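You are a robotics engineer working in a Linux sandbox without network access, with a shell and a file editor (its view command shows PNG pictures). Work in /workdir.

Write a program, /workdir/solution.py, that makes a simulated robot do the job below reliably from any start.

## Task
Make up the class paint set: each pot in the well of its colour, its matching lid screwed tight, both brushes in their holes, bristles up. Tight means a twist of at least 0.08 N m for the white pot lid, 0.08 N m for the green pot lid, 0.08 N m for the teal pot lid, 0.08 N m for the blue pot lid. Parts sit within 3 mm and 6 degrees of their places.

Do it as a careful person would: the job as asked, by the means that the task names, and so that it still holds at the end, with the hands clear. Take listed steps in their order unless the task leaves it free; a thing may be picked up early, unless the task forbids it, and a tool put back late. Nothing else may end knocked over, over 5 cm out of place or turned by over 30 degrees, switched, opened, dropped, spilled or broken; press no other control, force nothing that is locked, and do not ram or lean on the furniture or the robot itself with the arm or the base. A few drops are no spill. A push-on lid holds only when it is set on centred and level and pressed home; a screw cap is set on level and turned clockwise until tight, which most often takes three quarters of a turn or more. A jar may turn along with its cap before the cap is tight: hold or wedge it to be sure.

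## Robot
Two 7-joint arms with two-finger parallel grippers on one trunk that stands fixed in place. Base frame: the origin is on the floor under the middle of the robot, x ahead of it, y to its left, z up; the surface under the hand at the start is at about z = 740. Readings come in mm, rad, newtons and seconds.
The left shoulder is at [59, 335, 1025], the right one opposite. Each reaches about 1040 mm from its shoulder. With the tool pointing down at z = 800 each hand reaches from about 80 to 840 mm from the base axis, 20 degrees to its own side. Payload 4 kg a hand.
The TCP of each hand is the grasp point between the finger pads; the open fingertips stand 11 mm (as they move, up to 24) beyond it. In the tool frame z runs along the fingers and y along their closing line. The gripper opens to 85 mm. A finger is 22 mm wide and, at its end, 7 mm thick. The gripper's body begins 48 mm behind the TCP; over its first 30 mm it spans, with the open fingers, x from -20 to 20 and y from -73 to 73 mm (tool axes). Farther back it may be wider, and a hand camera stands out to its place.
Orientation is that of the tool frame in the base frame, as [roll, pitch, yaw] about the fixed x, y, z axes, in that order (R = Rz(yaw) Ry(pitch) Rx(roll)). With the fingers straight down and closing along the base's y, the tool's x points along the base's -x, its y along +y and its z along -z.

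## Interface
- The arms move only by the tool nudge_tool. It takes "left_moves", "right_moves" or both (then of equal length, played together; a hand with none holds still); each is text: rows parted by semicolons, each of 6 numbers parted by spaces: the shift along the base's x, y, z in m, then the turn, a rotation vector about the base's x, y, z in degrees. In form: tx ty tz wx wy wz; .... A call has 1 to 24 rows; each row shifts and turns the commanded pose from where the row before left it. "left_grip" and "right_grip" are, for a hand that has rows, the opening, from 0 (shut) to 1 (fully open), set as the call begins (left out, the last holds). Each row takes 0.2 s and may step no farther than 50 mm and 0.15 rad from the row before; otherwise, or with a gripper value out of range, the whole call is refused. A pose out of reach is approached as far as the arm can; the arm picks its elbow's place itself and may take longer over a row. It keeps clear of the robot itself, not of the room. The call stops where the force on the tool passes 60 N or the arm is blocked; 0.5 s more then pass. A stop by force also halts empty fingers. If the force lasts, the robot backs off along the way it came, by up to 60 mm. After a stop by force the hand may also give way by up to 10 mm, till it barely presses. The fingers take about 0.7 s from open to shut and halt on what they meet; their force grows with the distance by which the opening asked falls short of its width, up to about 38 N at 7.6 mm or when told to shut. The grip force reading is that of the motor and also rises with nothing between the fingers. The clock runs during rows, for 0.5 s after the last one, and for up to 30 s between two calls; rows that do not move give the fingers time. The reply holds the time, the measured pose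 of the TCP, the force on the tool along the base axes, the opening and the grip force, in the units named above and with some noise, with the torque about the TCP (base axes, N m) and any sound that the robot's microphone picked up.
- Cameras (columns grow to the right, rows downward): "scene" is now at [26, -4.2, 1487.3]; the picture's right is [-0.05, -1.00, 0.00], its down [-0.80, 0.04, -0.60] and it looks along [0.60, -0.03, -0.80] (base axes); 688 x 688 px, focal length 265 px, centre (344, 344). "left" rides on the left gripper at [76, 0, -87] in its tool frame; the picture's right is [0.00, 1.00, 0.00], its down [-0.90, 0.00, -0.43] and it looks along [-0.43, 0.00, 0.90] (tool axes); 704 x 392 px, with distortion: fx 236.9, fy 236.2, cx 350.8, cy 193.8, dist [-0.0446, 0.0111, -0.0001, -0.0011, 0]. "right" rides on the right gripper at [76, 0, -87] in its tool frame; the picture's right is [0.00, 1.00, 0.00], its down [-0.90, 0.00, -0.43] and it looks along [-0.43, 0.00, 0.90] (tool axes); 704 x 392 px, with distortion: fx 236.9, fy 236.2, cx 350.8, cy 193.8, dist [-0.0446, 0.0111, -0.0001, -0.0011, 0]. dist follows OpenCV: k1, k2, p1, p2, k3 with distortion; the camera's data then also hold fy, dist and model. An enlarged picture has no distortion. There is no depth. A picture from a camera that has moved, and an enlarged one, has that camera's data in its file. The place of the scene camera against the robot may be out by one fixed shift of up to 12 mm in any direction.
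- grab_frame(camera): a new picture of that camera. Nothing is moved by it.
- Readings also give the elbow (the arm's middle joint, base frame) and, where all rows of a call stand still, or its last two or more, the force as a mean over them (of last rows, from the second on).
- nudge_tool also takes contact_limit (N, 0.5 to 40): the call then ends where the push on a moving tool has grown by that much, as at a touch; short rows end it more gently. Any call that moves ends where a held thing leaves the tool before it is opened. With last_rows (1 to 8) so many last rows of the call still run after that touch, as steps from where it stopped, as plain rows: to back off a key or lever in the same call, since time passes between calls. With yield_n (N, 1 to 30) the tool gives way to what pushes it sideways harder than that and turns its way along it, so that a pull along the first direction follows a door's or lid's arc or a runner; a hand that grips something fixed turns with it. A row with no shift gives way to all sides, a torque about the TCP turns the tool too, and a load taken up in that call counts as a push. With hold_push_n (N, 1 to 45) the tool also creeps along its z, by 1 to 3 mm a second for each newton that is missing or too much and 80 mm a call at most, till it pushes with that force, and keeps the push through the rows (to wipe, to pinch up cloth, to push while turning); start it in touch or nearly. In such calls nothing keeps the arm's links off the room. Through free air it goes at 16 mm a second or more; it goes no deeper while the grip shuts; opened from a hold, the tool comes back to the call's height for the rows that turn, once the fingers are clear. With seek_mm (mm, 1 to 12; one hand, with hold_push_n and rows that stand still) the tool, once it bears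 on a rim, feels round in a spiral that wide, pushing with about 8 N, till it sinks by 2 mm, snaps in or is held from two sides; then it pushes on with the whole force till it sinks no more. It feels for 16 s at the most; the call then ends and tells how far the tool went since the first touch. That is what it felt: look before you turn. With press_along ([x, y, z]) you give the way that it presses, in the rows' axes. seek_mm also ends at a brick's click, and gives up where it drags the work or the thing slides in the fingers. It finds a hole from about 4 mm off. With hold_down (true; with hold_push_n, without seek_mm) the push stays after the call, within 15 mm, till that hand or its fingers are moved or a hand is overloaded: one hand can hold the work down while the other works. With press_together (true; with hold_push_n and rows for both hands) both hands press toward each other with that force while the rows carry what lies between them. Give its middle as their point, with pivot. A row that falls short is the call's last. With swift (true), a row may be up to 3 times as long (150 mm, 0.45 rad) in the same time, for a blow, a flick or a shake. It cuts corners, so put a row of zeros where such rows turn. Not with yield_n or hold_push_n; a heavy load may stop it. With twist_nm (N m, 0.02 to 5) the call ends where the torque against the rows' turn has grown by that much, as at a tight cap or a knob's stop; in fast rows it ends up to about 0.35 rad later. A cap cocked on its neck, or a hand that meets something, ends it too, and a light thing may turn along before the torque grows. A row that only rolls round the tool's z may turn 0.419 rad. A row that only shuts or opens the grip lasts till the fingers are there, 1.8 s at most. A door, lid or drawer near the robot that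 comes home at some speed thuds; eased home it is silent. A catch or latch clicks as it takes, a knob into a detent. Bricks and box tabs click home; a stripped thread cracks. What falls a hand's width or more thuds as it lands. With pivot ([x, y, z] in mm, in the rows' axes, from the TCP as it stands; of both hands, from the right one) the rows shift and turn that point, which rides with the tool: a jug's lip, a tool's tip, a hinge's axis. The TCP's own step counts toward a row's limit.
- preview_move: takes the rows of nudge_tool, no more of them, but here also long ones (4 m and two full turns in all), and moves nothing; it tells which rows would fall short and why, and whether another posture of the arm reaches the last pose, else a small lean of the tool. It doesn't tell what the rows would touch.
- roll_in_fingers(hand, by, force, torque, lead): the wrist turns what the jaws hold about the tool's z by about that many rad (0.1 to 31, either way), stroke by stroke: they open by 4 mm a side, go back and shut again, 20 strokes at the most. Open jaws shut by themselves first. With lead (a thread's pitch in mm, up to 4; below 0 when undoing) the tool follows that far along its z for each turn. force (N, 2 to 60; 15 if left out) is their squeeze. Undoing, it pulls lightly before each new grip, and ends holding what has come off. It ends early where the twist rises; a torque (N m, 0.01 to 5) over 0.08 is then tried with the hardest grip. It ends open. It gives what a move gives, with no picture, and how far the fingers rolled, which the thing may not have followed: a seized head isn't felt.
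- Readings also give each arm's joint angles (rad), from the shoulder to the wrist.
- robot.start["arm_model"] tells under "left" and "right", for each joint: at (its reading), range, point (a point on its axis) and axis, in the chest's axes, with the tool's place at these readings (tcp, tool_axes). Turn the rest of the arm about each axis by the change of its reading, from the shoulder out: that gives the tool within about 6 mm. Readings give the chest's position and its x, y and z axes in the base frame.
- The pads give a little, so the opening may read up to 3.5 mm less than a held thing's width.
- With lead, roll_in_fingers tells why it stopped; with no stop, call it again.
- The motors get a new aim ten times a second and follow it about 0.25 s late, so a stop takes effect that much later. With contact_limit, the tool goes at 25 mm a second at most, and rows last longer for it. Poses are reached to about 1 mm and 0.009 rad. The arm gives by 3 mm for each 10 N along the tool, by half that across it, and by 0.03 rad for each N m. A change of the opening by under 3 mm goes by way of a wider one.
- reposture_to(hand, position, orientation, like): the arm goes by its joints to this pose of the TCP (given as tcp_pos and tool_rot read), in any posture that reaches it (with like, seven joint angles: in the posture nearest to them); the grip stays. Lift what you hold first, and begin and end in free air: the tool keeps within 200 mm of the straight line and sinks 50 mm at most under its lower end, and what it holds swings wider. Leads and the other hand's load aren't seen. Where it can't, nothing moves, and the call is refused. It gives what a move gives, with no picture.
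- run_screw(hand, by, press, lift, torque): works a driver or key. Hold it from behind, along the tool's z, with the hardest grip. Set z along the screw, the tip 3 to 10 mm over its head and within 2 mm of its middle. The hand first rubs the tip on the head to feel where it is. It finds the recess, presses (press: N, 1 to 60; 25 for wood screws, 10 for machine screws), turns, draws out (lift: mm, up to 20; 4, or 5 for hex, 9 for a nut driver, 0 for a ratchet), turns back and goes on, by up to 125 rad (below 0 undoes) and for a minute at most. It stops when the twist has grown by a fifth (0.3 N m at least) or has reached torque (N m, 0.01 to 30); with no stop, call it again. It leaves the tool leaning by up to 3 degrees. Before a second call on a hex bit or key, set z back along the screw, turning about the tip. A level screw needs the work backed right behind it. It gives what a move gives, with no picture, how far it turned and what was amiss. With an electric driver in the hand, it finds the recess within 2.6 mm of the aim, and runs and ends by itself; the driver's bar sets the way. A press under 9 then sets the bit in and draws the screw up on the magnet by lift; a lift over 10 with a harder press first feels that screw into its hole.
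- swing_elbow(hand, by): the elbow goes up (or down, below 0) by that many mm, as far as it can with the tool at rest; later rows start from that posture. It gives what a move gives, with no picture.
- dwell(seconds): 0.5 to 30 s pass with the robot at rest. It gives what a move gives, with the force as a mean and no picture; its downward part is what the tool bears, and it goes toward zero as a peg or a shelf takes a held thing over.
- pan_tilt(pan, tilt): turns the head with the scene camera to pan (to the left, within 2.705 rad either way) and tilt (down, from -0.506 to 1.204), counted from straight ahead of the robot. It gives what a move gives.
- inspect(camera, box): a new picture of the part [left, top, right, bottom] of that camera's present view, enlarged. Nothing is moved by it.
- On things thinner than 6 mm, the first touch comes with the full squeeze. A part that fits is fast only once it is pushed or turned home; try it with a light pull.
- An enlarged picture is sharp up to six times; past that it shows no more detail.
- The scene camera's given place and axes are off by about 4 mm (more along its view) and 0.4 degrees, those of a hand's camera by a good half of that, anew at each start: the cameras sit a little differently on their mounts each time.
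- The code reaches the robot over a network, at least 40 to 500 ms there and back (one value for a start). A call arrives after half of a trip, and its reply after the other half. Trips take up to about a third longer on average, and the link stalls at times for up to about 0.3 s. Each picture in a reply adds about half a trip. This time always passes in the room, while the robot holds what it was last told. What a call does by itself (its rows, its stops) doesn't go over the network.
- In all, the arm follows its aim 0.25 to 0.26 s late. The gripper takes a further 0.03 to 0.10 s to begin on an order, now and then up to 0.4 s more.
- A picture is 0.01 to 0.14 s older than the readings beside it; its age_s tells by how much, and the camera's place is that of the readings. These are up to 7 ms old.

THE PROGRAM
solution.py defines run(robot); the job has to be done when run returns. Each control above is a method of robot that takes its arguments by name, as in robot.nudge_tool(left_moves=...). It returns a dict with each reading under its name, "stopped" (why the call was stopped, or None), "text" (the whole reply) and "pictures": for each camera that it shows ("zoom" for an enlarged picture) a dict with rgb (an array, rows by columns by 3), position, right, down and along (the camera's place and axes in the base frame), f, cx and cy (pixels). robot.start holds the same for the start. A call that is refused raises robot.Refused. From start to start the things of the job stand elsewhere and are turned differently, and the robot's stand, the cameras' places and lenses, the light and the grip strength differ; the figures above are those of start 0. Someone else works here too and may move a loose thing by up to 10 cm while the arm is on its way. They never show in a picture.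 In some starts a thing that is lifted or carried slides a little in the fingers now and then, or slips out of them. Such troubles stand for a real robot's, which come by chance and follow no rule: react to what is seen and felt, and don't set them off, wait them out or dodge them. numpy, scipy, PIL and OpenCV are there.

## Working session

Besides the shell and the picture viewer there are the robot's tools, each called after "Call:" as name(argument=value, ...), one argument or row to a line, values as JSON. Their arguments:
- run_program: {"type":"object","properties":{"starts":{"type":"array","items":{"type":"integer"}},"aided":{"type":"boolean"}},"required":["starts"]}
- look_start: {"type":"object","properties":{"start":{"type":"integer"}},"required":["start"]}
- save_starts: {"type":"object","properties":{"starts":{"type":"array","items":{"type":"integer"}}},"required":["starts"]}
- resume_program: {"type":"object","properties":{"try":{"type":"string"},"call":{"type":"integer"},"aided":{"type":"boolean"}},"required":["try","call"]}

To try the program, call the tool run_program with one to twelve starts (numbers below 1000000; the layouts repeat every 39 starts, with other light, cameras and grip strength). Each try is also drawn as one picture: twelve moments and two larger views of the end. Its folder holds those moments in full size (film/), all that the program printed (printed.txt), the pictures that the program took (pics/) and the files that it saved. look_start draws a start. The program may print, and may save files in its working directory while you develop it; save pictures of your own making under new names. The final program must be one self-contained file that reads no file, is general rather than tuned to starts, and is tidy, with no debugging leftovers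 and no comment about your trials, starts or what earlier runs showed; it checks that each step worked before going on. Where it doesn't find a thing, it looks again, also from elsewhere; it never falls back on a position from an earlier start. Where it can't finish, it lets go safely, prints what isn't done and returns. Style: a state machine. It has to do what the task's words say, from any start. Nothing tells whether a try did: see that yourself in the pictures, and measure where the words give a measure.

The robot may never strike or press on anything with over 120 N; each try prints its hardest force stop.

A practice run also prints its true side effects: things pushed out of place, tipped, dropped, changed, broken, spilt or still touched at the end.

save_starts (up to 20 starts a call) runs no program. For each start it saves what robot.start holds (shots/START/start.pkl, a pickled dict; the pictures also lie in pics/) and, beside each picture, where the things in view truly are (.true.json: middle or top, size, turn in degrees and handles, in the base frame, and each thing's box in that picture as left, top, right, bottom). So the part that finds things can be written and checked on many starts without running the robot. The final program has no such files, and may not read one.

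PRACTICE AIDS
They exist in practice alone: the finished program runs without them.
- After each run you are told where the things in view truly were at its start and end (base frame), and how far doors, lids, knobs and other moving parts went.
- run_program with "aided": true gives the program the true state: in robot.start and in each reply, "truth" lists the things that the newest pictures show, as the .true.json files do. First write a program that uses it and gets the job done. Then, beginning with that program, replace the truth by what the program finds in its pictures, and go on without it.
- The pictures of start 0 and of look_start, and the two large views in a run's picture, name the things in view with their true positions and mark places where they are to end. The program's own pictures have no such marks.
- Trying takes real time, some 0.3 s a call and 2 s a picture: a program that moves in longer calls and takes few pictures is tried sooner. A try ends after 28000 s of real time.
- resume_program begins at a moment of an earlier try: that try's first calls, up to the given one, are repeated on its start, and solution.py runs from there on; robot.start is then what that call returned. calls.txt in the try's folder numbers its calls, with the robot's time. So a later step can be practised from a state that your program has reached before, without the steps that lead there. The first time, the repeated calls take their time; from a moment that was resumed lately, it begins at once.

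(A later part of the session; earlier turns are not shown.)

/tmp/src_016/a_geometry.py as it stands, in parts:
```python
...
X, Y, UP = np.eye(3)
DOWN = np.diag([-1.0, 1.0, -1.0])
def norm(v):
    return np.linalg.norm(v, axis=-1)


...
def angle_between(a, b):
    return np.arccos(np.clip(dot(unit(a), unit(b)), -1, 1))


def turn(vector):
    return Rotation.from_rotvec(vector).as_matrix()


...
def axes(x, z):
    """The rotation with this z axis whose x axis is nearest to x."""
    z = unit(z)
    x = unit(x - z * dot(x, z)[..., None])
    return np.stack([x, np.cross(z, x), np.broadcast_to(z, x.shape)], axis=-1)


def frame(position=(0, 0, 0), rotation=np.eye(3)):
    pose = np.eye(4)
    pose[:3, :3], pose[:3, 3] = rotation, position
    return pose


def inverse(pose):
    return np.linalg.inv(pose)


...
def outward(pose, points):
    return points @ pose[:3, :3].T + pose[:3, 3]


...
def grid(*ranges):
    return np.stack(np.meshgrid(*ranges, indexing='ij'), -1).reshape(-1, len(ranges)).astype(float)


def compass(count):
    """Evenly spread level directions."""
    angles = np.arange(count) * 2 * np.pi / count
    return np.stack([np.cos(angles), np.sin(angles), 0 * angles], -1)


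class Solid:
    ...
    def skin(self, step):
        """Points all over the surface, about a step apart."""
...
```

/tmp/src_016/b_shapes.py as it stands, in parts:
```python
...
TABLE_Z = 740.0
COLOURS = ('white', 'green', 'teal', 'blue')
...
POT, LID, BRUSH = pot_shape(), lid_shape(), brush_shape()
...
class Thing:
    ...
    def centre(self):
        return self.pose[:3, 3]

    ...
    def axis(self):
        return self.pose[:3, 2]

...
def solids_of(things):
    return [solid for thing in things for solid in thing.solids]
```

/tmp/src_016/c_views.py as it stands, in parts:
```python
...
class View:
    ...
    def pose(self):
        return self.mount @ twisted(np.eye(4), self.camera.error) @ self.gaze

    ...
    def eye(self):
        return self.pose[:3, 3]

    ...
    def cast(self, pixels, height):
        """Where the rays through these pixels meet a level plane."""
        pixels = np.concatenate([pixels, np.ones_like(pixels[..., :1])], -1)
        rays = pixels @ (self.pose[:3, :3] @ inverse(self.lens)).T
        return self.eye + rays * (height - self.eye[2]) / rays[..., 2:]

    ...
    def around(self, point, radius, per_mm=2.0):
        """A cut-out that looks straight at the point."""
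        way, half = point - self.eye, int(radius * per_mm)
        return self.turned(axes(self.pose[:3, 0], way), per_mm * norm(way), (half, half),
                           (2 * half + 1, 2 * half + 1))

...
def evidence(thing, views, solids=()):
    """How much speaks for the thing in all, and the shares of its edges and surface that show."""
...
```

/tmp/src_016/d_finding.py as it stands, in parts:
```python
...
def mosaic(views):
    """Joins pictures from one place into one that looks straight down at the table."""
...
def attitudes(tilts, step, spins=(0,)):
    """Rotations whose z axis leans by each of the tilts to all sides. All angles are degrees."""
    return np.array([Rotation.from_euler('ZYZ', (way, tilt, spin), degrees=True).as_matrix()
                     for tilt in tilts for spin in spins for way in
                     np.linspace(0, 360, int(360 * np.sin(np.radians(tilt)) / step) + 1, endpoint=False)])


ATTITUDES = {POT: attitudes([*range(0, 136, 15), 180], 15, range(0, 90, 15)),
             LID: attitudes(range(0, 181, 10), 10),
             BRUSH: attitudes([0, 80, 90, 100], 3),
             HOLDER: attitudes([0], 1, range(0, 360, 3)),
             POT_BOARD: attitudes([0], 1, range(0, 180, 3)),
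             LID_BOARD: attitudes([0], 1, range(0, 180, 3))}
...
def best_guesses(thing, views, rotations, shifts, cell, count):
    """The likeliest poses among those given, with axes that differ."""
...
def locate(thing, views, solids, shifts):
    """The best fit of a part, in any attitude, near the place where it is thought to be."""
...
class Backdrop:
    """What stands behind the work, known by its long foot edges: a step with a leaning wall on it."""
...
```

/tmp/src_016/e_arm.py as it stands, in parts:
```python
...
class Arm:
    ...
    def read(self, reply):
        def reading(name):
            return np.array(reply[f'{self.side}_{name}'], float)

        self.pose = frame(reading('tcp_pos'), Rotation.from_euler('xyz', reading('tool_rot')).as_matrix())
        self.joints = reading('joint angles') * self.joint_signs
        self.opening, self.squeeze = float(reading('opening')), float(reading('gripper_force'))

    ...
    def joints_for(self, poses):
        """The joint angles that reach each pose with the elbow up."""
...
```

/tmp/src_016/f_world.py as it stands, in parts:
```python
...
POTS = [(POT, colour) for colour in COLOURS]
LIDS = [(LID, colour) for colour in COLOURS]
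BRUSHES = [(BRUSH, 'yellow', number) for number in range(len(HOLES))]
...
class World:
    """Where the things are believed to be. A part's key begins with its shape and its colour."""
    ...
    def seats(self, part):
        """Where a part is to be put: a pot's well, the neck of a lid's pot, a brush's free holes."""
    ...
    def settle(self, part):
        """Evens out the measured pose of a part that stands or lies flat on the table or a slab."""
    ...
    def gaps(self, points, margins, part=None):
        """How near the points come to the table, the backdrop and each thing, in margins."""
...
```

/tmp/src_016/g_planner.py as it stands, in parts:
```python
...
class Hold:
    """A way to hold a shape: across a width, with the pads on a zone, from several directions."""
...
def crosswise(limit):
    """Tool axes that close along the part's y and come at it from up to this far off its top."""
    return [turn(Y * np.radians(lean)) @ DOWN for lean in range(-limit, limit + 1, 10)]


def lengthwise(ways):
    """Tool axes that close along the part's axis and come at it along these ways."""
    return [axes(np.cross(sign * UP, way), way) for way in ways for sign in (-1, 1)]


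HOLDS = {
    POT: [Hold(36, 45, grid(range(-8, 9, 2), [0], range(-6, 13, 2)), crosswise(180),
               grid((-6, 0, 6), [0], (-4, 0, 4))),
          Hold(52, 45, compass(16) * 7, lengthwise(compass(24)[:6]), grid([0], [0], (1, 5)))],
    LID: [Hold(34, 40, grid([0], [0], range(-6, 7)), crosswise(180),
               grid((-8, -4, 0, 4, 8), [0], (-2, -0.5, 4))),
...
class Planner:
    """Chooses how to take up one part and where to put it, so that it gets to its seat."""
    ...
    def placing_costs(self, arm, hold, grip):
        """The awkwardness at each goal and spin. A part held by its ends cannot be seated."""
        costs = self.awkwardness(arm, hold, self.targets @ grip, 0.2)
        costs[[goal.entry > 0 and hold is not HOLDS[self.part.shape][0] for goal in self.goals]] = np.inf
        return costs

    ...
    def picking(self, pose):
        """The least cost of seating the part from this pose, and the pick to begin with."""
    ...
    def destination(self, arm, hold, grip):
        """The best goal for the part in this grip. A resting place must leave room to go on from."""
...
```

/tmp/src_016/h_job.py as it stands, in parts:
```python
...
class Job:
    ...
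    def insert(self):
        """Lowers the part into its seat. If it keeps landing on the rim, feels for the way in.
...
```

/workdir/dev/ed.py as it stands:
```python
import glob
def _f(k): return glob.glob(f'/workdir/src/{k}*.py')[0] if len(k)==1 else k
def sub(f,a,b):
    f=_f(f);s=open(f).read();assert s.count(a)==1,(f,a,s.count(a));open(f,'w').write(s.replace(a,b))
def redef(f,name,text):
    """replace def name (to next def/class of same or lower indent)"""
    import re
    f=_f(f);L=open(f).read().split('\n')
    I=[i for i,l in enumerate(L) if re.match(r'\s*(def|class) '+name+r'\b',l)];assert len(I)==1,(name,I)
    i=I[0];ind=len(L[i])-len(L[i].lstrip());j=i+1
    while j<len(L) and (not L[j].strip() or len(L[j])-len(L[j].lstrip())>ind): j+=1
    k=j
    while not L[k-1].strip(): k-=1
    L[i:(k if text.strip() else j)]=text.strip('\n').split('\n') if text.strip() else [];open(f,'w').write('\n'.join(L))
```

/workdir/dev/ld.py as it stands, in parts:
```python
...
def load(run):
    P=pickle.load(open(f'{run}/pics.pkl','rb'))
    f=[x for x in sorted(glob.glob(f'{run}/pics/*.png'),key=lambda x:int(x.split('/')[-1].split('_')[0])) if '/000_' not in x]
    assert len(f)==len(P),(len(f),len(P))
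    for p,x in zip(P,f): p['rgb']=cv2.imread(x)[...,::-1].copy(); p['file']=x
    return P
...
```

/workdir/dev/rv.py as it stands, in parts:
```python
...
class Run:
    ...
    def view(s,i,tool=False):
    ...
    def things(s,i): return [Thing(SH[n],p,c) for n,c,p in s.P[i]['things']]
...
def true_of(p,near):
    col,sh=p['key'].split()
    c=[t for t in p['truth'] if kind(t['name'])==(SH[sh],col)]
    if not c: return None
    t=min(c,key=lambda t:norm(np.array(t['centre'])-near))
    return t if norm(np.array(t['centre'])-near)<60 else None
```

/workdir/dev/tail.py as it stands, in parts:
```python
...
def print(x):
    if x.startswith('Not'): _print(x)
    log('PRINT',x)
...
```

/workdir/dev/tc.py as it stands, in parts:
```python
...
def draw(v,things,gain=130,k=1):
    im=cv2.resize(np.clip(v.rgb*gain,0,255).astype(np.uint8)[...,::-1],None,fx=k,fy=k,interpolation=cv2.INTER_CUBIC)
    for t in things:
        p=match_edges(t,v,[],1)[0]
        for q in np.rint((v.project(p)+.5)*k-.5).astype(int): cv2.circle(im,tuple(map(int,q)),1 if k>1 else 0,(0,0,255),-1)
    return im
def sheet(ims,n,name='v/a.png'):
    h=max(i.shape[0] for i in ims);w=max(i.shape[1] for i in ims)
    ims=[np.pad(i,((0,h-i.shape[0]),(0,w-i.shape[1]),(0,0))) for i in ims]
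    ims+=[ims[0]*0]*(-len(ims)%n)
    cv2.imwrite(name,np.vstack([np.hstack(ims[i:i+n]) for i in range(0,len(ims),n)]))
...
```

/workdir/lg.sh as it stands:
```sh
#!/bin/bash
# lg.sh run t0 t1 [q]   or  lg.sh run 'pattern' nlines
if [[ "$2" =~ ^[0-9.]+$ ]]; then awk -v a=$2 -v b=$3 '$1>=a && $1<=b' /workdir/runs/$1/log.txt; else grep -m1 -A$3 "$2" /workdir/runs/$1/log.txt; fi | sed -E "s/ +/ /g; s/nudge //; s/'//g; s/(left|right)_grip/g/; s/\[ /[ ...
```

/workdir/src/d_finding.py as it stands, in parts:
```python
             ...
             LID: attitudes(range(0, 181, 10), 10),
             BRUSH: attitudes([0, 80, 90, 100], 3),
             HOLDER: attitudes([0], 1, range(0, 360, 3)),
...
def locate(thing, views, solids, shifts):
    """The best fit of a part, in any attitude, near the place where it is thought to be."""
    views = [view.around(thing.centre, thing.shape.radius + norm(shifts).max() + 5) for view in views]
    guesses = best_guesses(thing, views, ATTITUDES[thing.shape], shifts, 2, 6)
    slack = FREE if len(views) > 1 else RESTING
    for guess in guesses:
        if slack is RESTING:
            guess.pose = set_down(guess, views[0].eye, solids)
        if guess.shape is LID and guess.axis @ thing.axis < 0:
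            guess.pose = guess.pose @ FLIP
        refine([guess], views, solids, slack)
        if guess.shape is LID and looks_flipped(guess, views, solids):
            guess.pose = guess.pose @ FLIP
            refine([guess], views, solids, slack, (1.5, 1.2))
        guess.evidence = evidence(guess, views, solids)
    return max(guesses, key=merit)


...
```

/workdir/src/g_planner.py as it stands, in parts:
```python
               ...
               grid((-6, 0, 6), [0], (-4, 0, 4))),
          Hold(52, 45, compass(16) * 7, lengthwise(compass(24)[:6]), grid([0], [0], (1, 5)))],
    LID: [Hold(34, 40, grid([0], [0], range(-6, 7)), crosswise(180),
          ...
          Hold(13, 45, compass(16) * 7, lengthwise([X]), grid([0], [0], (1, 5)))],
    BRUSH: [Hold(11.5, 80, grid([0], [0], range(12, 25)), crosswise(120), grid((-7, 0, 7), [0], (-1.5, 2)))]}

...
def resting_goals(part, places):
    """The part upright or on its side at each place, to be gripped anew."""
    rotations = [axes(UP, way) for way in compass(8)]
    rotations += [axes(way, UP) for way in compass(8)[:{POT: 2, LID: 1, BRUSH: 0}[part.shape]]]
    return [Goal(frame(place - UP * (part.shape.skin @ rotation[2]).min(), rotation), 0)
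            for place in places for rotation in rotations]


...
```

View /workdir/v/b.png

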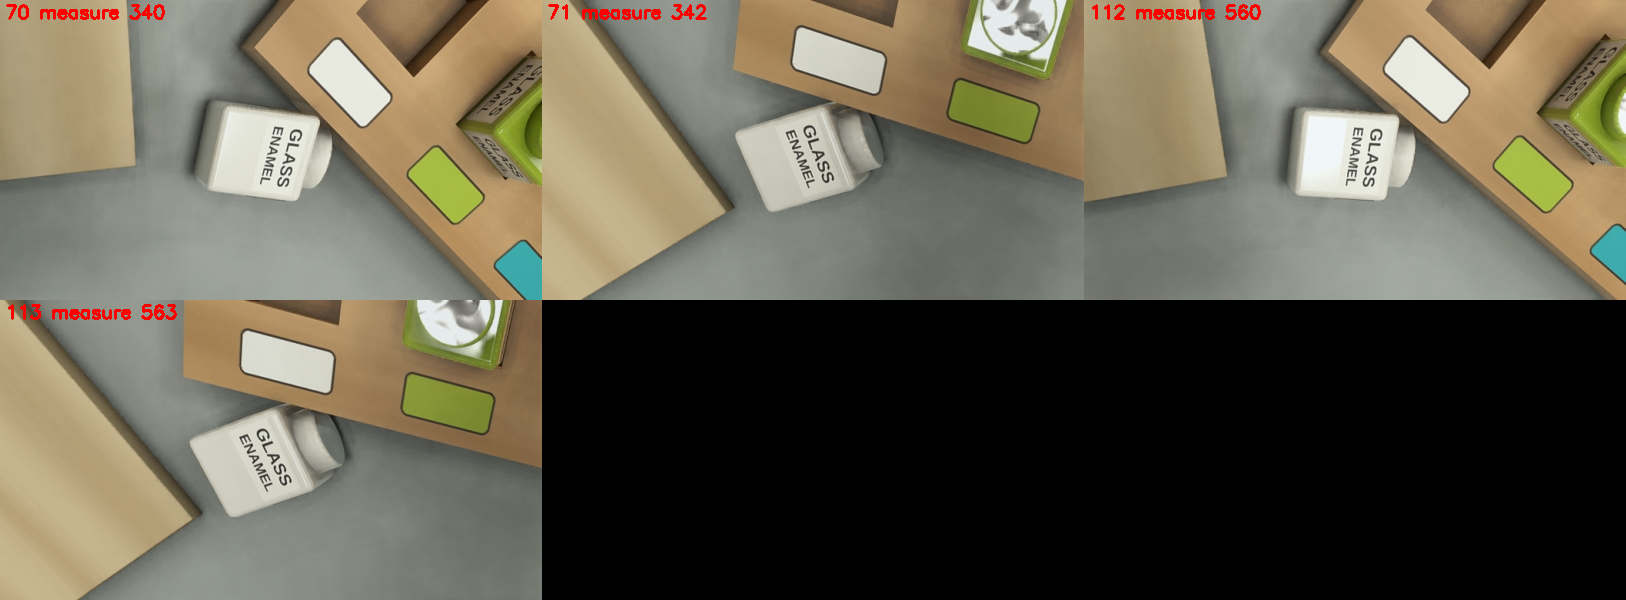

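View /workdir/v/a.png

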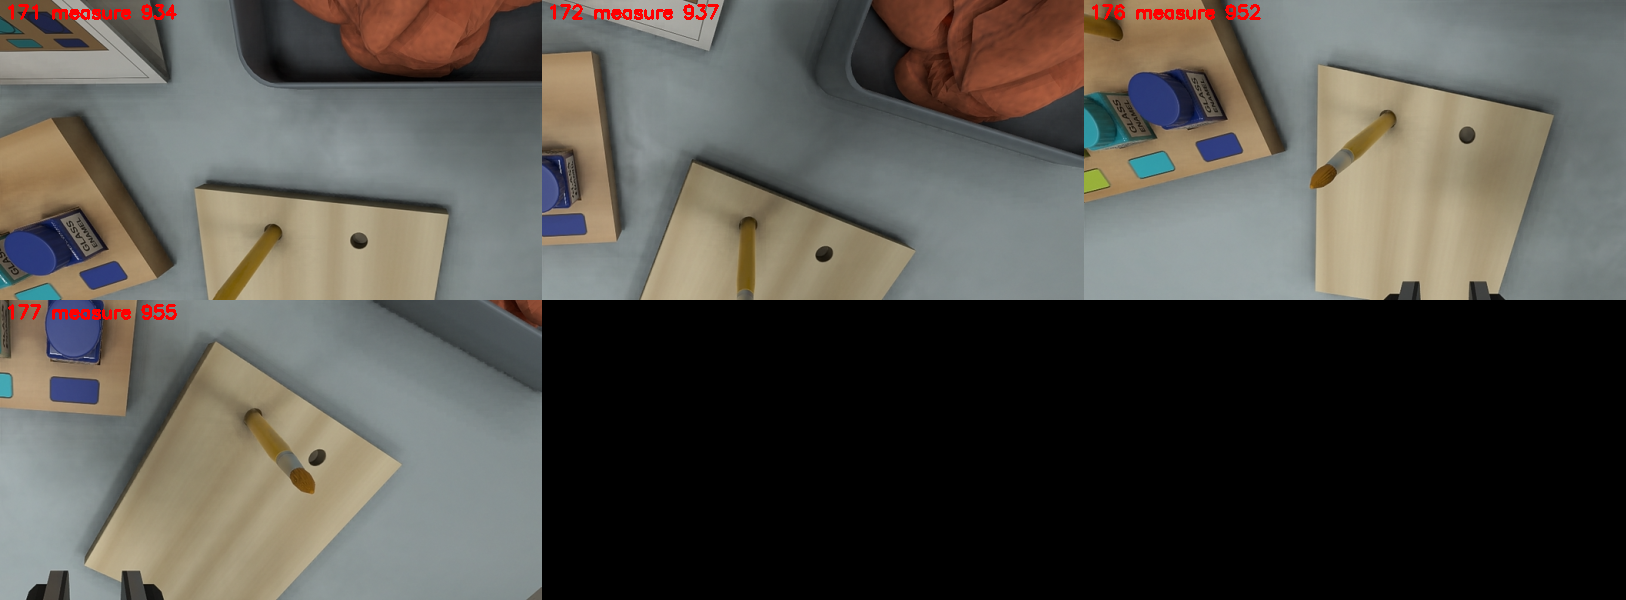

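```bash
cd /workdir && cat > dev/t18.py <<'E'
exec(open('dev/rv.py').read())
r=Run('016_start23');last=None
for i,p in enumerate(r.P):
    c=[(np.round(t['centre']).tolist()) for t in p['truth'] or [] if 'brush' in t['name'] and norm(np.array(t['centre'])-(660,-225,821))<30]
    if c and c!=last: print(i,p['t'],p['state'],c);last=c
r=Run('016_start12')
for i in (70,103,112):
    th=r.things(i);part=[t for t in th if str(t)=='white pot'][0];V=[r.view(i),r.view(i+1)]
    so=solids_of([t for t in th if t is not part]);tk=range(-16,17,2)
    s=locate(part,V,so,grid(tk,tk,tk));print(i,s.centre,s.axis,s.pose[2,:3],s.evidence)
    if i==70: ims=[draw(v.around(s.centre,60),[s],k=2) for v in V]
ims+=[draw(v.around(s.centre,60),[s],k=2) for v in V]
sheet(ims,4)
E
python dev/t18.py; ./lg.sh 016_start23 0 70 | cut -c1-110
```

```text
0 18.7 set_up [[665.0, -227.0, 821.0]]
165 912.4 insert [[652.0, -220.0, 820.0]]
70 [501.4  198.21 760.88] [-0.24 -0.94 -0.24] [-0.97 -0.04 -0.24] Evidence(gain=np.float64(55.21439661592792), edges=np.float64(0.4859161327410186), surface=np.float64(0.5125730447860964))
103 [501.74 198.81 762.28] [-0.24 -0.94 -0.24] [-0.97 -0.04 -0.24] Evidence(gain=np.float64(62.87973656507539), edges=np.float64(0.49041010060990364), surface=np.float64(0.6161260563608256))
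112 [501.28 197.27 758.55] [-0.22 -0.98  0.01] [-1.   -0.01  0.01] Evidence(gain=np.float64(81.81358181121982), edges=np.float64(0.5970072406451875), surface=np.float64(0.6284706767170262))
 0.0 STATE set_up the table pic 0
 1.0 #1 l [511.1 187.1 1000.3] F [-0.4 0.3 -0.3] Mz -0.02 op 85.2 0.1 
 6.5 #3 l [425.3 427.2 1000.3] F [-0.8 -0.5 -0.1] Mz 0.0 op 85.2 0.2 
 9.1 #4 l [399.6 500.2 1000.3] F [1. 0.2 -0.1] Mz -0.01 op 85.2 0.1 
 9.9 #5 l repos [399.5 500.2 1000.3] F [0.5 -1.1 -0.1] Mz -0.02 op 85.2 0.1 
 15.3 #7 r [426.4 -426.8 1003.6] F [1. 0. 0.3] Mz 0.0 op 85.2 0.1 
 17.9 #8 r [399.9 -500.7 1000.5] F [0.5 -0.9 0.6] Mz 0.01 op 85.2 0.0 
 18.7 #9 r repos [399.9 -500.7 1000.4] F [0.4 0.6 0.2] Mz -0.02 op 85.2 0.0 
 29.0 #14 l [560.8 -27.8 958.3] F [-0.1 0.5 0.9] Mz 0.02 op 85.2 0.1 
 29.7 #15 l [560.8 -27.8 958.4] F [0. -0.3 -0.7] Mz 0.02 op 85.2 0.1 
 34.5 #18 l [600.2 49. 961.4] F [0. -0.4 0.5] Mz -0.02 op 85.2 0.0 
 39.3 #21 l [643. 131.4 959.5] F [0. 0.4 0.1] Mz 0.01 op 85.2 0.0 
 40.4 #23 l [643. 131.4 1000.6] F [-0.3 0.4 0.2] Mz -0.01 op 85.2 0.0 
 45.0 #25 l [398.4 498.6 1000.8] F [0.1 -0.3 -0.4] Mz -0.02 op 85.2 0.1 
 45.9 #26 l repos [400.2 499.6 999.5] F [0.3 0.2 0.1] Mz 0.02 op 85.2 0.1 
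 50.5 #28 r [651. -72.9 960.6] F [-0.1 0.4 -0.6] Mz -0.05 op 85.2 0.0 
 55.3 #31 r [601.9 3. 959.6] F [0.4 -0.3 0.2] Mz -0.01 op 85.2 0.2 
 60.1 #34 r [556. 81.1 959.8] F [0.2 0. 0.4] Mz -0.06 op 85.2 0.0 
 60.1 holder [648.68 25.15 754.] [array([0.85, 1.9 , -2.02, 0.24, 0.17, 0.28]), array([0.35, -1.03, -3.41, -0.
 60.1 STATE survey the table pic 9
 61.8 #36 r [556.2 80.5 999.1] F [-0.4 0.7 0.3] Mz -0.01 op 85.2 0.0 
 67.2 #38 r [399. -501.1 999.4] F [-0.7 -0.4 0.2] Mz 0.01 op 85.2 0.0 
 68.2 #39 r [399.1 -500.7 999.6] F [0.1 -0.6 -0.7] Mz -0.01 op 85.2 0.0 
 69.1 #40 r repos [400.4 -499.7 999.8] F [-0.5 0.2 -0.8] Mz -0.01 op 85.2 0.1 
 69.1 found white pot [496.82 116.45 766.] [0. 0.01 1.] [40.87 0.64 0.51]
 69.1 found green pot [447.2 392.59 758.] [-0.98 0.19 0.01] [86.06 0.85 0.82]
 69.1 found teal pot [604.79 395.55 778.] [-0.01 0. 1.] [70.61 0.75 0.83]
 69.1 found blue pot [720.23 449.94 758.] [0.5 0.87 -0.02] [66.35 0.68 0.82]
 69.1 found white lid [458.22 -342.51 763.84] [-0.5 -0.49 0.71] [40.8 0.79 0.9]
 69.1 found green lid [565.64 -285.46 767.34] [0.01 -0. 1.] [49.05 0.87 0.93]
 69.1 found teal lid [441.05 -58.5 749.34] [0.01 -0.01 1.] [50.86 0.87 0.94]
 69.1 found blue lid [624.89 -407.7 749.34] [-0.01 0.01 -1.] [62.29 0.86 0.93]
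 69.1 found yellow brush [658.8 -297.22 821.] [-0.01 0.01 1.] [62.17 0.91 0.9]
 69.1 found yellow brush [726.93 -249.28 776.35] [0.93 -0.33 0.17] [67.39 0.73 0.7]
 69.1 STATE measure teal pot pic 12
```

View /workdir/v/a.png

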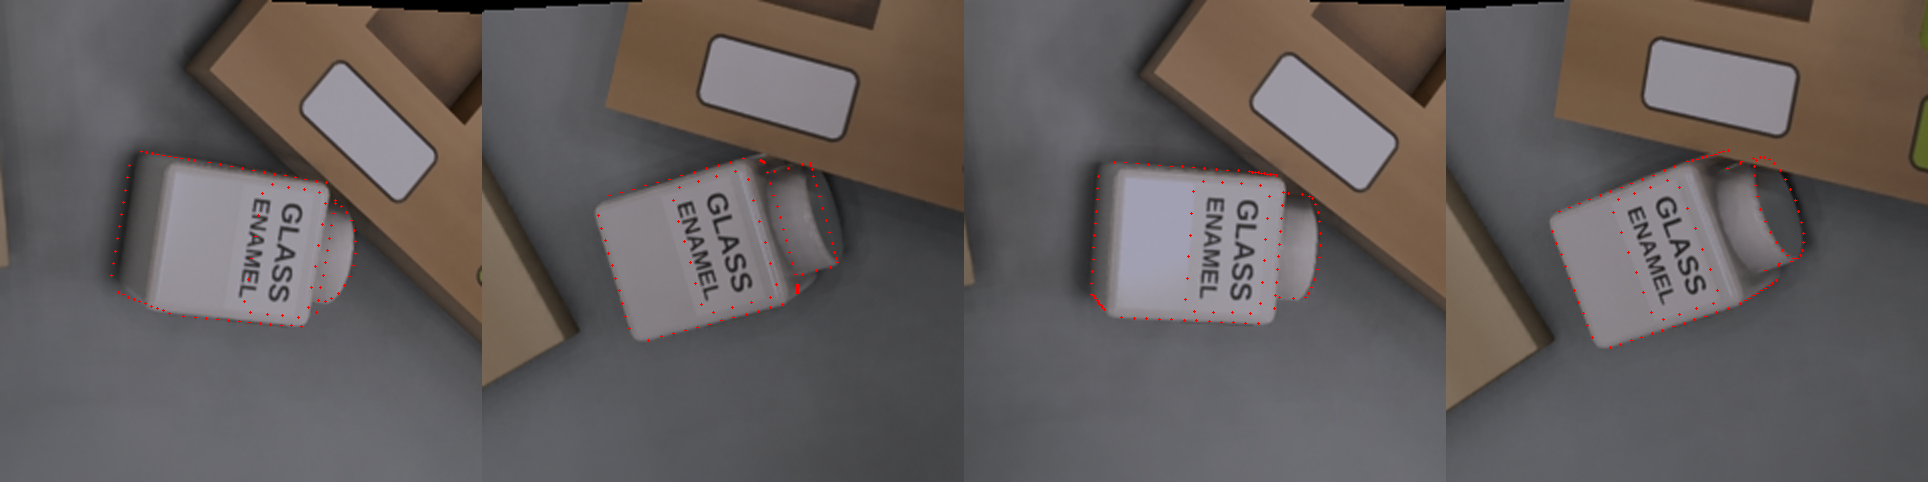

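```bash
cd /workdir && awk '$1>1020' runs/016_start8/log.txt | grep -E "measured|PRINT|found|approach|STATE (put_down|insert)" | sed -E 's/ +/ /g; s/fix.*tool/tool/' | cut -c1-120 | head -24; cat dev/t9.py | head -40
```

```text
1031.0 measured yellow brush [ 410.36 -239.18 745.73] [ 0.71 -0.71 0.01]
1041.2 approach tool z [ 0.04 0.04 -1. ] w 11.5
1052.1 STATE put_down yellow brush pic 188
1075.2 measured yellow brush [ 409.58 -118.42 747. ] [ 0. -1. -0.]
1095.5 approach tool z [ 0.07 0. -1. ] w 11.5
1106.6 STATE put_down yellow brush pic 198
1131.6 measured yellow brush [ 408.61 -119.87 744.57] [ 0.71 -0.7 0.01]
1151.4 approach tool z [ 0.08 0.08 -0.99] w 11.5
1161.4 STATE put_down yellow brush pic 208
1186.4 measured yellow brush [ 408.37 -119.36 744.95] [ 0.71 -0.7 0.02]
1206.8 approach tool z [ 0.05 0.05 -1. ] w 11.5
1216.2 STATE put_down yellow brush pic 218
1241.2 measured yellow brush [ 409.14 -118.56 745.7 ] [ 0.71 -0.7 0.01]
1260.7 approach tool z [-0.02 -0.02 -1. ] w 11.5
1270.9 STATE put_down yellow brush pic 228
1297.4 measured yellow brush [ 408.35 -117.56 744.88] [ 0.71 -0.7 0.01]
1316.9 approach tool z [ 0.05 0.05 -1. ] w 11.5
1326.9 STATE put_down yellow brush pic 238
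1352.1 measured yellow brush [ 409.79 -119.36 744.71] [ 0.71 -0.7 0.01]
1371.9 approach tool z [-0.05 -0.05 -1. ] w 11.5
1381.3 STATE put_down yellow brush pic 248
1406.4 measured yellow brush [ 408.95 -119.72 746.08] [ 0.7 -0.71 0.01]
1426.7 approach tool z [ 0.03 0.03 -1. ] w 11.5
1436.4 STATE put_down yellow brush pic 258
exec(open('dev/tc.py').read().split("if __name")[0])
import types
RES=pickle.load(open('dev/res.pkl','rb'))
def desc(arm,p):
    q=arm.joints_for(p);return f"{np.degrees(angle_between(p[:3,2],-UP)):.0f}({q[4]:.1f},{q[5]:.1f},{q[6]:.1f})"
def simulate(W,arms):
    for key in POTS+LIDS+BRUSHES:
        if key not in W.parts: continue
        part=W.parts[key];out=[];t0=time.time();c=0
        for n in range(5):
            pl=Planner(W,arms,part,[])
            pl.cost,pk=pl.picking(part.pose)
            if pk is None: out.append('NOGRIP');c=99;break
            arm,hold,pose=pk
            c=max(c,pl.cost)
            grip=inverse(part.pose)@pose;goal=pl.destination(arm,hold,grip)
            out.append(f"{arm.side[0]}{hold.width:.0f} c{pl.cost:.1f} t{np.degrees(angle_between(part.axis,UP)):.0f} {desc(arm,pose)}>{desc(arm,goal.pose@grip)}"+('' if goal.entry else f" @{goal.pose[:2,3].round()}"))
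            part.pose=goal.pose
            if goal.entry: assert W.is_seated(key);break
        if part.shape is LID and c<99:
            a,ps=Planner(W,arms,part,[]).stroke()
            if len(ps)<11 or ps[0][2,2]>-.99: c=9;out.append(f'screw {a.side} {len(ps)} {desc(a,ps[0])}{desc(a,ps[-1])}')
        if c>3 or time.time()-t0>4: print(' ',part,' | '.join(out),f'{time.time()-t0:.0f}s')
if __name__=='__main__':
  for s in [int(a) for a in sys.argv[1:]] or ALL:
    P,C,th,m,T=setup(s)
    rb=types.SimpleNamespace(start=pickle.load(open(f'shots/{s}/start.pkl','rb')))
    arms=[Arm(rb,x) for x in('left','right')]
    W=World(m);W.seek(m);nb=0;print(s,len(W.parts))
    for _,t,pose in [r for r in RES if r[0]==s]:
        sh,col=kind(t['name']);key=(sh,col)
        if sh is BRUSH: key=BRUSHES[nb];nb+=1
        if abs(np.degrees(angle_between(pose[:3,2],UP))-t['tilt'])>20: pose=pose@frame(rotation=DOWN)
        W.parts[key]=Thing(sh,pose,col);W.settle(W.parts[key])
    simulate(W,arms)
```

```bash
cd /workdir && cat > dev/pw.py <<'E'
# offline world + planner harness
exec(open('dev/rv.py').read())
def world_of(name,i=None):
    r=Run(name);i=i if i is not None else 12
    W=World.__new__(World);th=r.things(i);W.slabs=th[:3];W.holder=th[0];W.ghosts=[];W.well_colours=COLOURS
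    m=mosaic([r.view(k) for k in (9,10,11)]);W.backdrop=Backdrop(m,W.slabs);W.parts={};nb=0
    for t in th[3:]:
        k=(t.shape,t.colour)
        if t.shape is BRUSH: k=BRUSHES[nb];nb+=1
        W.parts[k]=t
    rb=types.SimpleNamespace(start=pickle.load(open('shots/0/start.pkl','rb')))
    return r,W,[Arm(rb,x) for x in('left','right')]
def desc(arm,p):
    q=arm.joints_for(p);return f"{np.degrees(angle_between(p[:3,2],-UP)):.0f}"
def route(W,arms,part):
    out=[];p0=part.pose
    for n in range(5):
        pl=Planner(W,arms,part,[]);c,pk=pl.picking(part.pose)
        if pk is None: out.append('NOGRIP');break
        arm,hold,pose=pk;grip=inverse(part.pose)@pose
        try: goal=pl.destination(arm,hold,grip)
        except Mishap: out.append('NOROOM');break
        out.append(f"{arm.side[0]}{HOLDS[part.shape].index(hold)} c{c:.1f} t{np.degrees(angle_between(part.axis,UP)):.0f} {desc(arm,pose)}>{desc(arm,goal.pose@grip)}"+('' if goal.entry else f" @{goal.pose[:2,3].round()}"))
        part.pose=goal.pose
        if any(norm(g.pose[:3,3]-part.centre)<1 for g in W.seats(part)): part.pose=p0;return True,out
    part.pose=p0
    return False,out
E
cat > dev/t19.py <<'E'
exec(open('dev/pw.py').read())
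r,W,arms=world_of('016_start8',197)
part=[p for p in W.parts.values() if p.shape is BRUSH and p.axis[2]<.5][0]
pl=Planner(W,arms,part,[]);print(pl.goals[0].pose[:3,3],pl.to_go)
for arm,hold,grip,loose in pl.ways:
    c=pl.placing_costs(arm,hold,grip)[0]
    if np.isfinite(c).any():
        g=[W.gaps(outward(p@grip,hold.sweep),hold.margins,part).min() for p,x in zip(pl.targets[0],c) if np.isfinite(x)]
        print(arm.side,desc(arm,grip),np.isfinite(c).sum(),round(c.min(),1),np.round(max(g),1))
E
python dev/t19.py
```

```text
[397.35  39.05 827.  ] [0.   3.72 3.71 3.59 3.74 3.86 6.06 3.79 3.73 3.69 3.7  3.57 3.6  5.98 6.14 3.75 3.72]
left 60 5 1.0 16.0
left 50 7 0.8 21.4
left 40 13 0.6 26.8
left 30 23 0.4 32.0
left 20 23 0.2 36.8
left 10 21 0.1 41.2
left 0 21 0.0 44.6
left 10 19 0.1 43.3
left 20 19 0.3 40.3
left 30 19 0.7 36.8
left 40 14 1.0 32.8
left 50 7 1.3 28.4
left 60 2 1.6 16.7
right 60 5 1.0 16.0
right 50 6 0.8 21.4
right 40 9 0.6 26.8
right 30 15 0.4 32.0
right 20 22 0.2 36.8
right 10 21 0.1 41.2
right 0 21 0.0 44.6
right 10 20 0.1 43.3
right 20 19 0.2 40.3
right 30 16 0.6 36.8
right 40 11 0.8 32.8
right 50 8 1.0 28.4
right 60 4 1.3 16.7
```

```bash
cd /workdir && python - <<'E'
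import sys;sys.path.insert(0,'dev')
from ed import *
sub('g',"""          Hold(52, 45, compass(16) * 7, lengthwise(compass(24)[:6]), grid([0], [0], (1, 5)))],""",
"""          Hold(36, 45, grid(range(-8, 9, 2), [0], range(-24, -11, 2)), crosswise(180), grid((-6, 0, 6), [0], (-4, 4))),
          Hold(52, 45, compass(16) * 7, lengthwise(compass(24)[:6]), grid((-7, 0, 7), [0], (1, 5)))],""")
sub('g',"grid([0], [0], range(12, 25)), crosswise(120), grid((-7, 0, 7), [0], (-1.5, 2)))]}","grid([0], [0], range(15, 22)), crosswise(120), grid((-8, 0, 8), [0], (-1, 3)))]}")
sub('g',"""    rotations = [axes(UP, way) for way in compass(8)]
    rotations += [axes(way, UP) for way in compass(8)[:{POT: 2, LID: 1, BRUSH: 0}[part.shape]]]
""","""    standing = {POT: [axes(X, UP), axes(X + Y, UP)], LID: [axes(X, UP), DOWN], BRUSH: []}
    rotations = [axes(UP, way) for way in compass(8)] + standing[part.shape]
""")
sub('g',"The part upright or on its side at each place","The part on an end or on its side at each place")
E
cat > dev/t20.py <<'E'
# Monte Carlo: part at a random place close to slabs / other things
exec(open('dev/pw.py').read())
rng=np.random.default_rng(int(sys.argv[1]));shape=SH[sys.argv[2]];N=int(sys.argv[3]);runs=[d[5:] for d in sorted(glob.glob('runs/01[56]_start*'))];n=bad=0;T=[]
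for name in rng.permutation(runs)[:N]:
    r,W,arms=world_of(name)
    for p in W.parts.values(): W.settle(p)
    if shape is not POT:
        for k in POTS+(LIDS if shape is BRUSH else []):
            W.parts[k]=Thing(k[0],np.eye(4),k[1]);W.parts[k].pose=W.seats(W.parts[k])[0].pose
    for _ in range(3):
        part=rng.choice([p for p in W.parts.values() if p.shape is shape]);p0=part.pose
        while True:
            way=turn(UP*rng.uniform(0,7))@X
            R={POT:[axes(UP,way)]*3+[axes(way,UP)],LID:[axes(UP,way),DOWN,DOWN,np.eye(3)],BRUSH:[axes(UP,way)]*4}[shape][rng.integers(4)]
            part.pose=frame((rng.uniform(400,820),rng.uniform(-500,500),TABLE_Z-(shape.skin@R[2]).min()),R)
            g=W.gaps(part.skin,np.ones(len(shape.skin)),part)
            if len(g)>2 and 0<g[2:].min()<8 and g[1]>20: break
        t=time.time();ok,out=route(W,arms,part);n+=1;T.append(time.time()-t)
        if not ok or len(out)>3: bad+=not ok;print(name,part.centre.round(),part.axis,g.round(),' | '.join(out))
        part.pose=p0
print(shape.name,bad,'of',n,np.mean(T),max(T))
E
export OMP_NUM_THREADS=1; (timeout 560 python dev/t20.py 0 pot 14 > /tmp/o1 2>&1 &) ; timeout 280 python dev/t20.py 0 brush 6;  timeout 280 python dev/t20.py 0 lid 8; cat /tmp/o1
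```

```text
016_start19 [552. -83. 745.] [-0.01  1.    0.  ] [  0. 276.   7.  34.] NOGRIP
015_start27 [550.  28. 745.] [-0.29 -0.96  0.  ] [  0. 250.   8.  29.] NOGRIP
015_start7 [598.  54. 745.] [ 0.74 -0.68  0.  ] [  0. 154.   3.] NOGRIP
015_start7 [589.  60. 745.] [ 0.93 -0.37  0.  ] [  0. 148.   6.] NOGRIP
015_start22 [ 554. -153.  745.] [ 1.   -0.01  0.  ] [  0. 148.  29.   5.] NOGRIP
brush 5 of 18 1.3375013007058039 3.0950968265533447
015_start33 [707.  59. 757.] [-0.8  0.6  0. ] [  0. 108.   2.] NOGRIP
015_start33 [ 717. -385.  757.] [ 0.47 -0.88  0.  ] [ 0. 83.  3. 69. 14.] NOGRIP
lid 2 of 24 2.447722921768824 6.806220531463623
015_start22 [717. -15. 758.] [ 1.   -0.01  0.  ] [ 0. 32. 28.  1.] NOGRIP
016_start9 [736. 142. 766.] [0. 0. 1.] [ 0. 22.  4. 18.] NOGRIP
pot 2 of 42 0.42441868214380174 0.8843886852264404
```

```bash
cd /workdir && python - <<'E'
import sys;sys.path.insert(0,'dev')
from ed import *
sub('d',"BRUSH: attitudes([0, 80, 90, 100], 3),","BRUSH: attitudes([0, 4, 8, 12, 80, 90, 100], 3),")
sub('d',"""    guesses = best_guesses(thing, views, ATTITUDES[thing.shape], shifts, 2, 6)
""","""    rotations = ATTITUDES[thing.shape]
    guesses = best_guesses(thing, views, rotations[is_flat(rotations)], shifts, 2, 3)
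    guesses += best_guesses(thing, views, rotations[~is_flat(rotations)], shifts, 2, 4)
""")
redef('d','merit','''
def is_flat(pose):
    """Whether a part in this attitude stands on an end or lies on a side."""
    return np.abs(pose[..., 2, :3]).max(-1) > 0.995


def merit(guess):
    """Of two fits about as good, the one that rests flat is the likelier, the more so if upright."""
    return guess.evidence.gain * (1 + 0.06 * is_flat(guess.pose) + 0.05 * (guess.axis[2] > 0.99))
''')
E
cat > dev/t21.py <<'E'
# replay all measure_part calls
exec(open('dev/rv.py').read())
out=[]
for d in sorted(sum([glob.glob(f'runs/{a}*') for a in sys.argv[1:]],[])):
    if not os.path.exists(d+'/pics.pkl'): continue
    r=Run(d[5:]);i=0
    while i<len(r.P)-1:
        p=r.P[i]
        if p['state'] not in('measure','check_lid') or r.P[i+1]['state']!=p['state']: i+=1;continue
        th=r.things(i);V=[r.view(i),r.view(i+1)]
        part=min([t for t in th if str(t)==p['key']],key=lambda t:angle_between(t.centre-V[0].eye,V[0].cast(np.array(V[0].rgb.shape[1::-1])/2,740)-V[0].eye))
        so=solids_of([t for t in th if t is not part]);tk=range(-16,17,2);t0=time.time()
        s=locate(part,V,so,grid(tk,tk,tk));t=true_of(r.P[i+1],s.centre)
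        e=(norm(s.centre-t['centre']),abs(np.degrees(angle_between(s.axis,UP))-t['tilt'])) if t else (99,99)
        out.append((d,i,p['key'],*e,*s.evidence,time.time()-t0))
        if e[0]>2.5 or e[1]>5 or s.evidence.edges<.56: print(d[5:],i,p['key'],np.array(e),t and t['tilt'],np.array(s.evidence),flush=True)
        i+=2
A=np.array([o[3:] for o in out]);print(len(A),np.median(A,0),np.percentile(A,90,0))
E
export OMP_NUM_THREADS=1; (timeout 570 python dev/t21.py 015 > /tmp/o1 2>&1 &) ; timeout 570 python dev/t21.py 016; sleep 5; cat /tmp/o1
```

```text
016_start17 188 yellow brush [99 99] None [-15.11   0.16   0.06]
016_start23 171 yellow brush [99 99] None [-13.98   0.17   0.06]
016_start23 186 yellow brush [99 99] None [-7.77  0.3   0.02]
016_start23 191 yellow brush [99 99] None [-12.09   0.18   0.07]
016_start23 226 yellow brush [99 99] None [-9.01  0.29  0.02]
270 [ 0.8   0.65 93.65  0.83  0.94  0.4 ] [  1.27   1.78 137.05   0.89   0.97   0.95]
015_start29 347 green lid [99 99] None [-21.76   0.03   0.08]
015_start29 355 green lid [16.75 14.38] 0 [29.12  0.43  0.86]
015_start29 364 green lid [49.72 69.99] 0 [29.17  0.51  0.78]
015_start35 130 white lid [0.7  5.04] 0 [90.31  0.78  0.94]
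250 [ 0.75  0.65 95.28  0.83  0.95  0.4 ] [  1.19   1.91 117.71   0.88   0.97   0.93]
```

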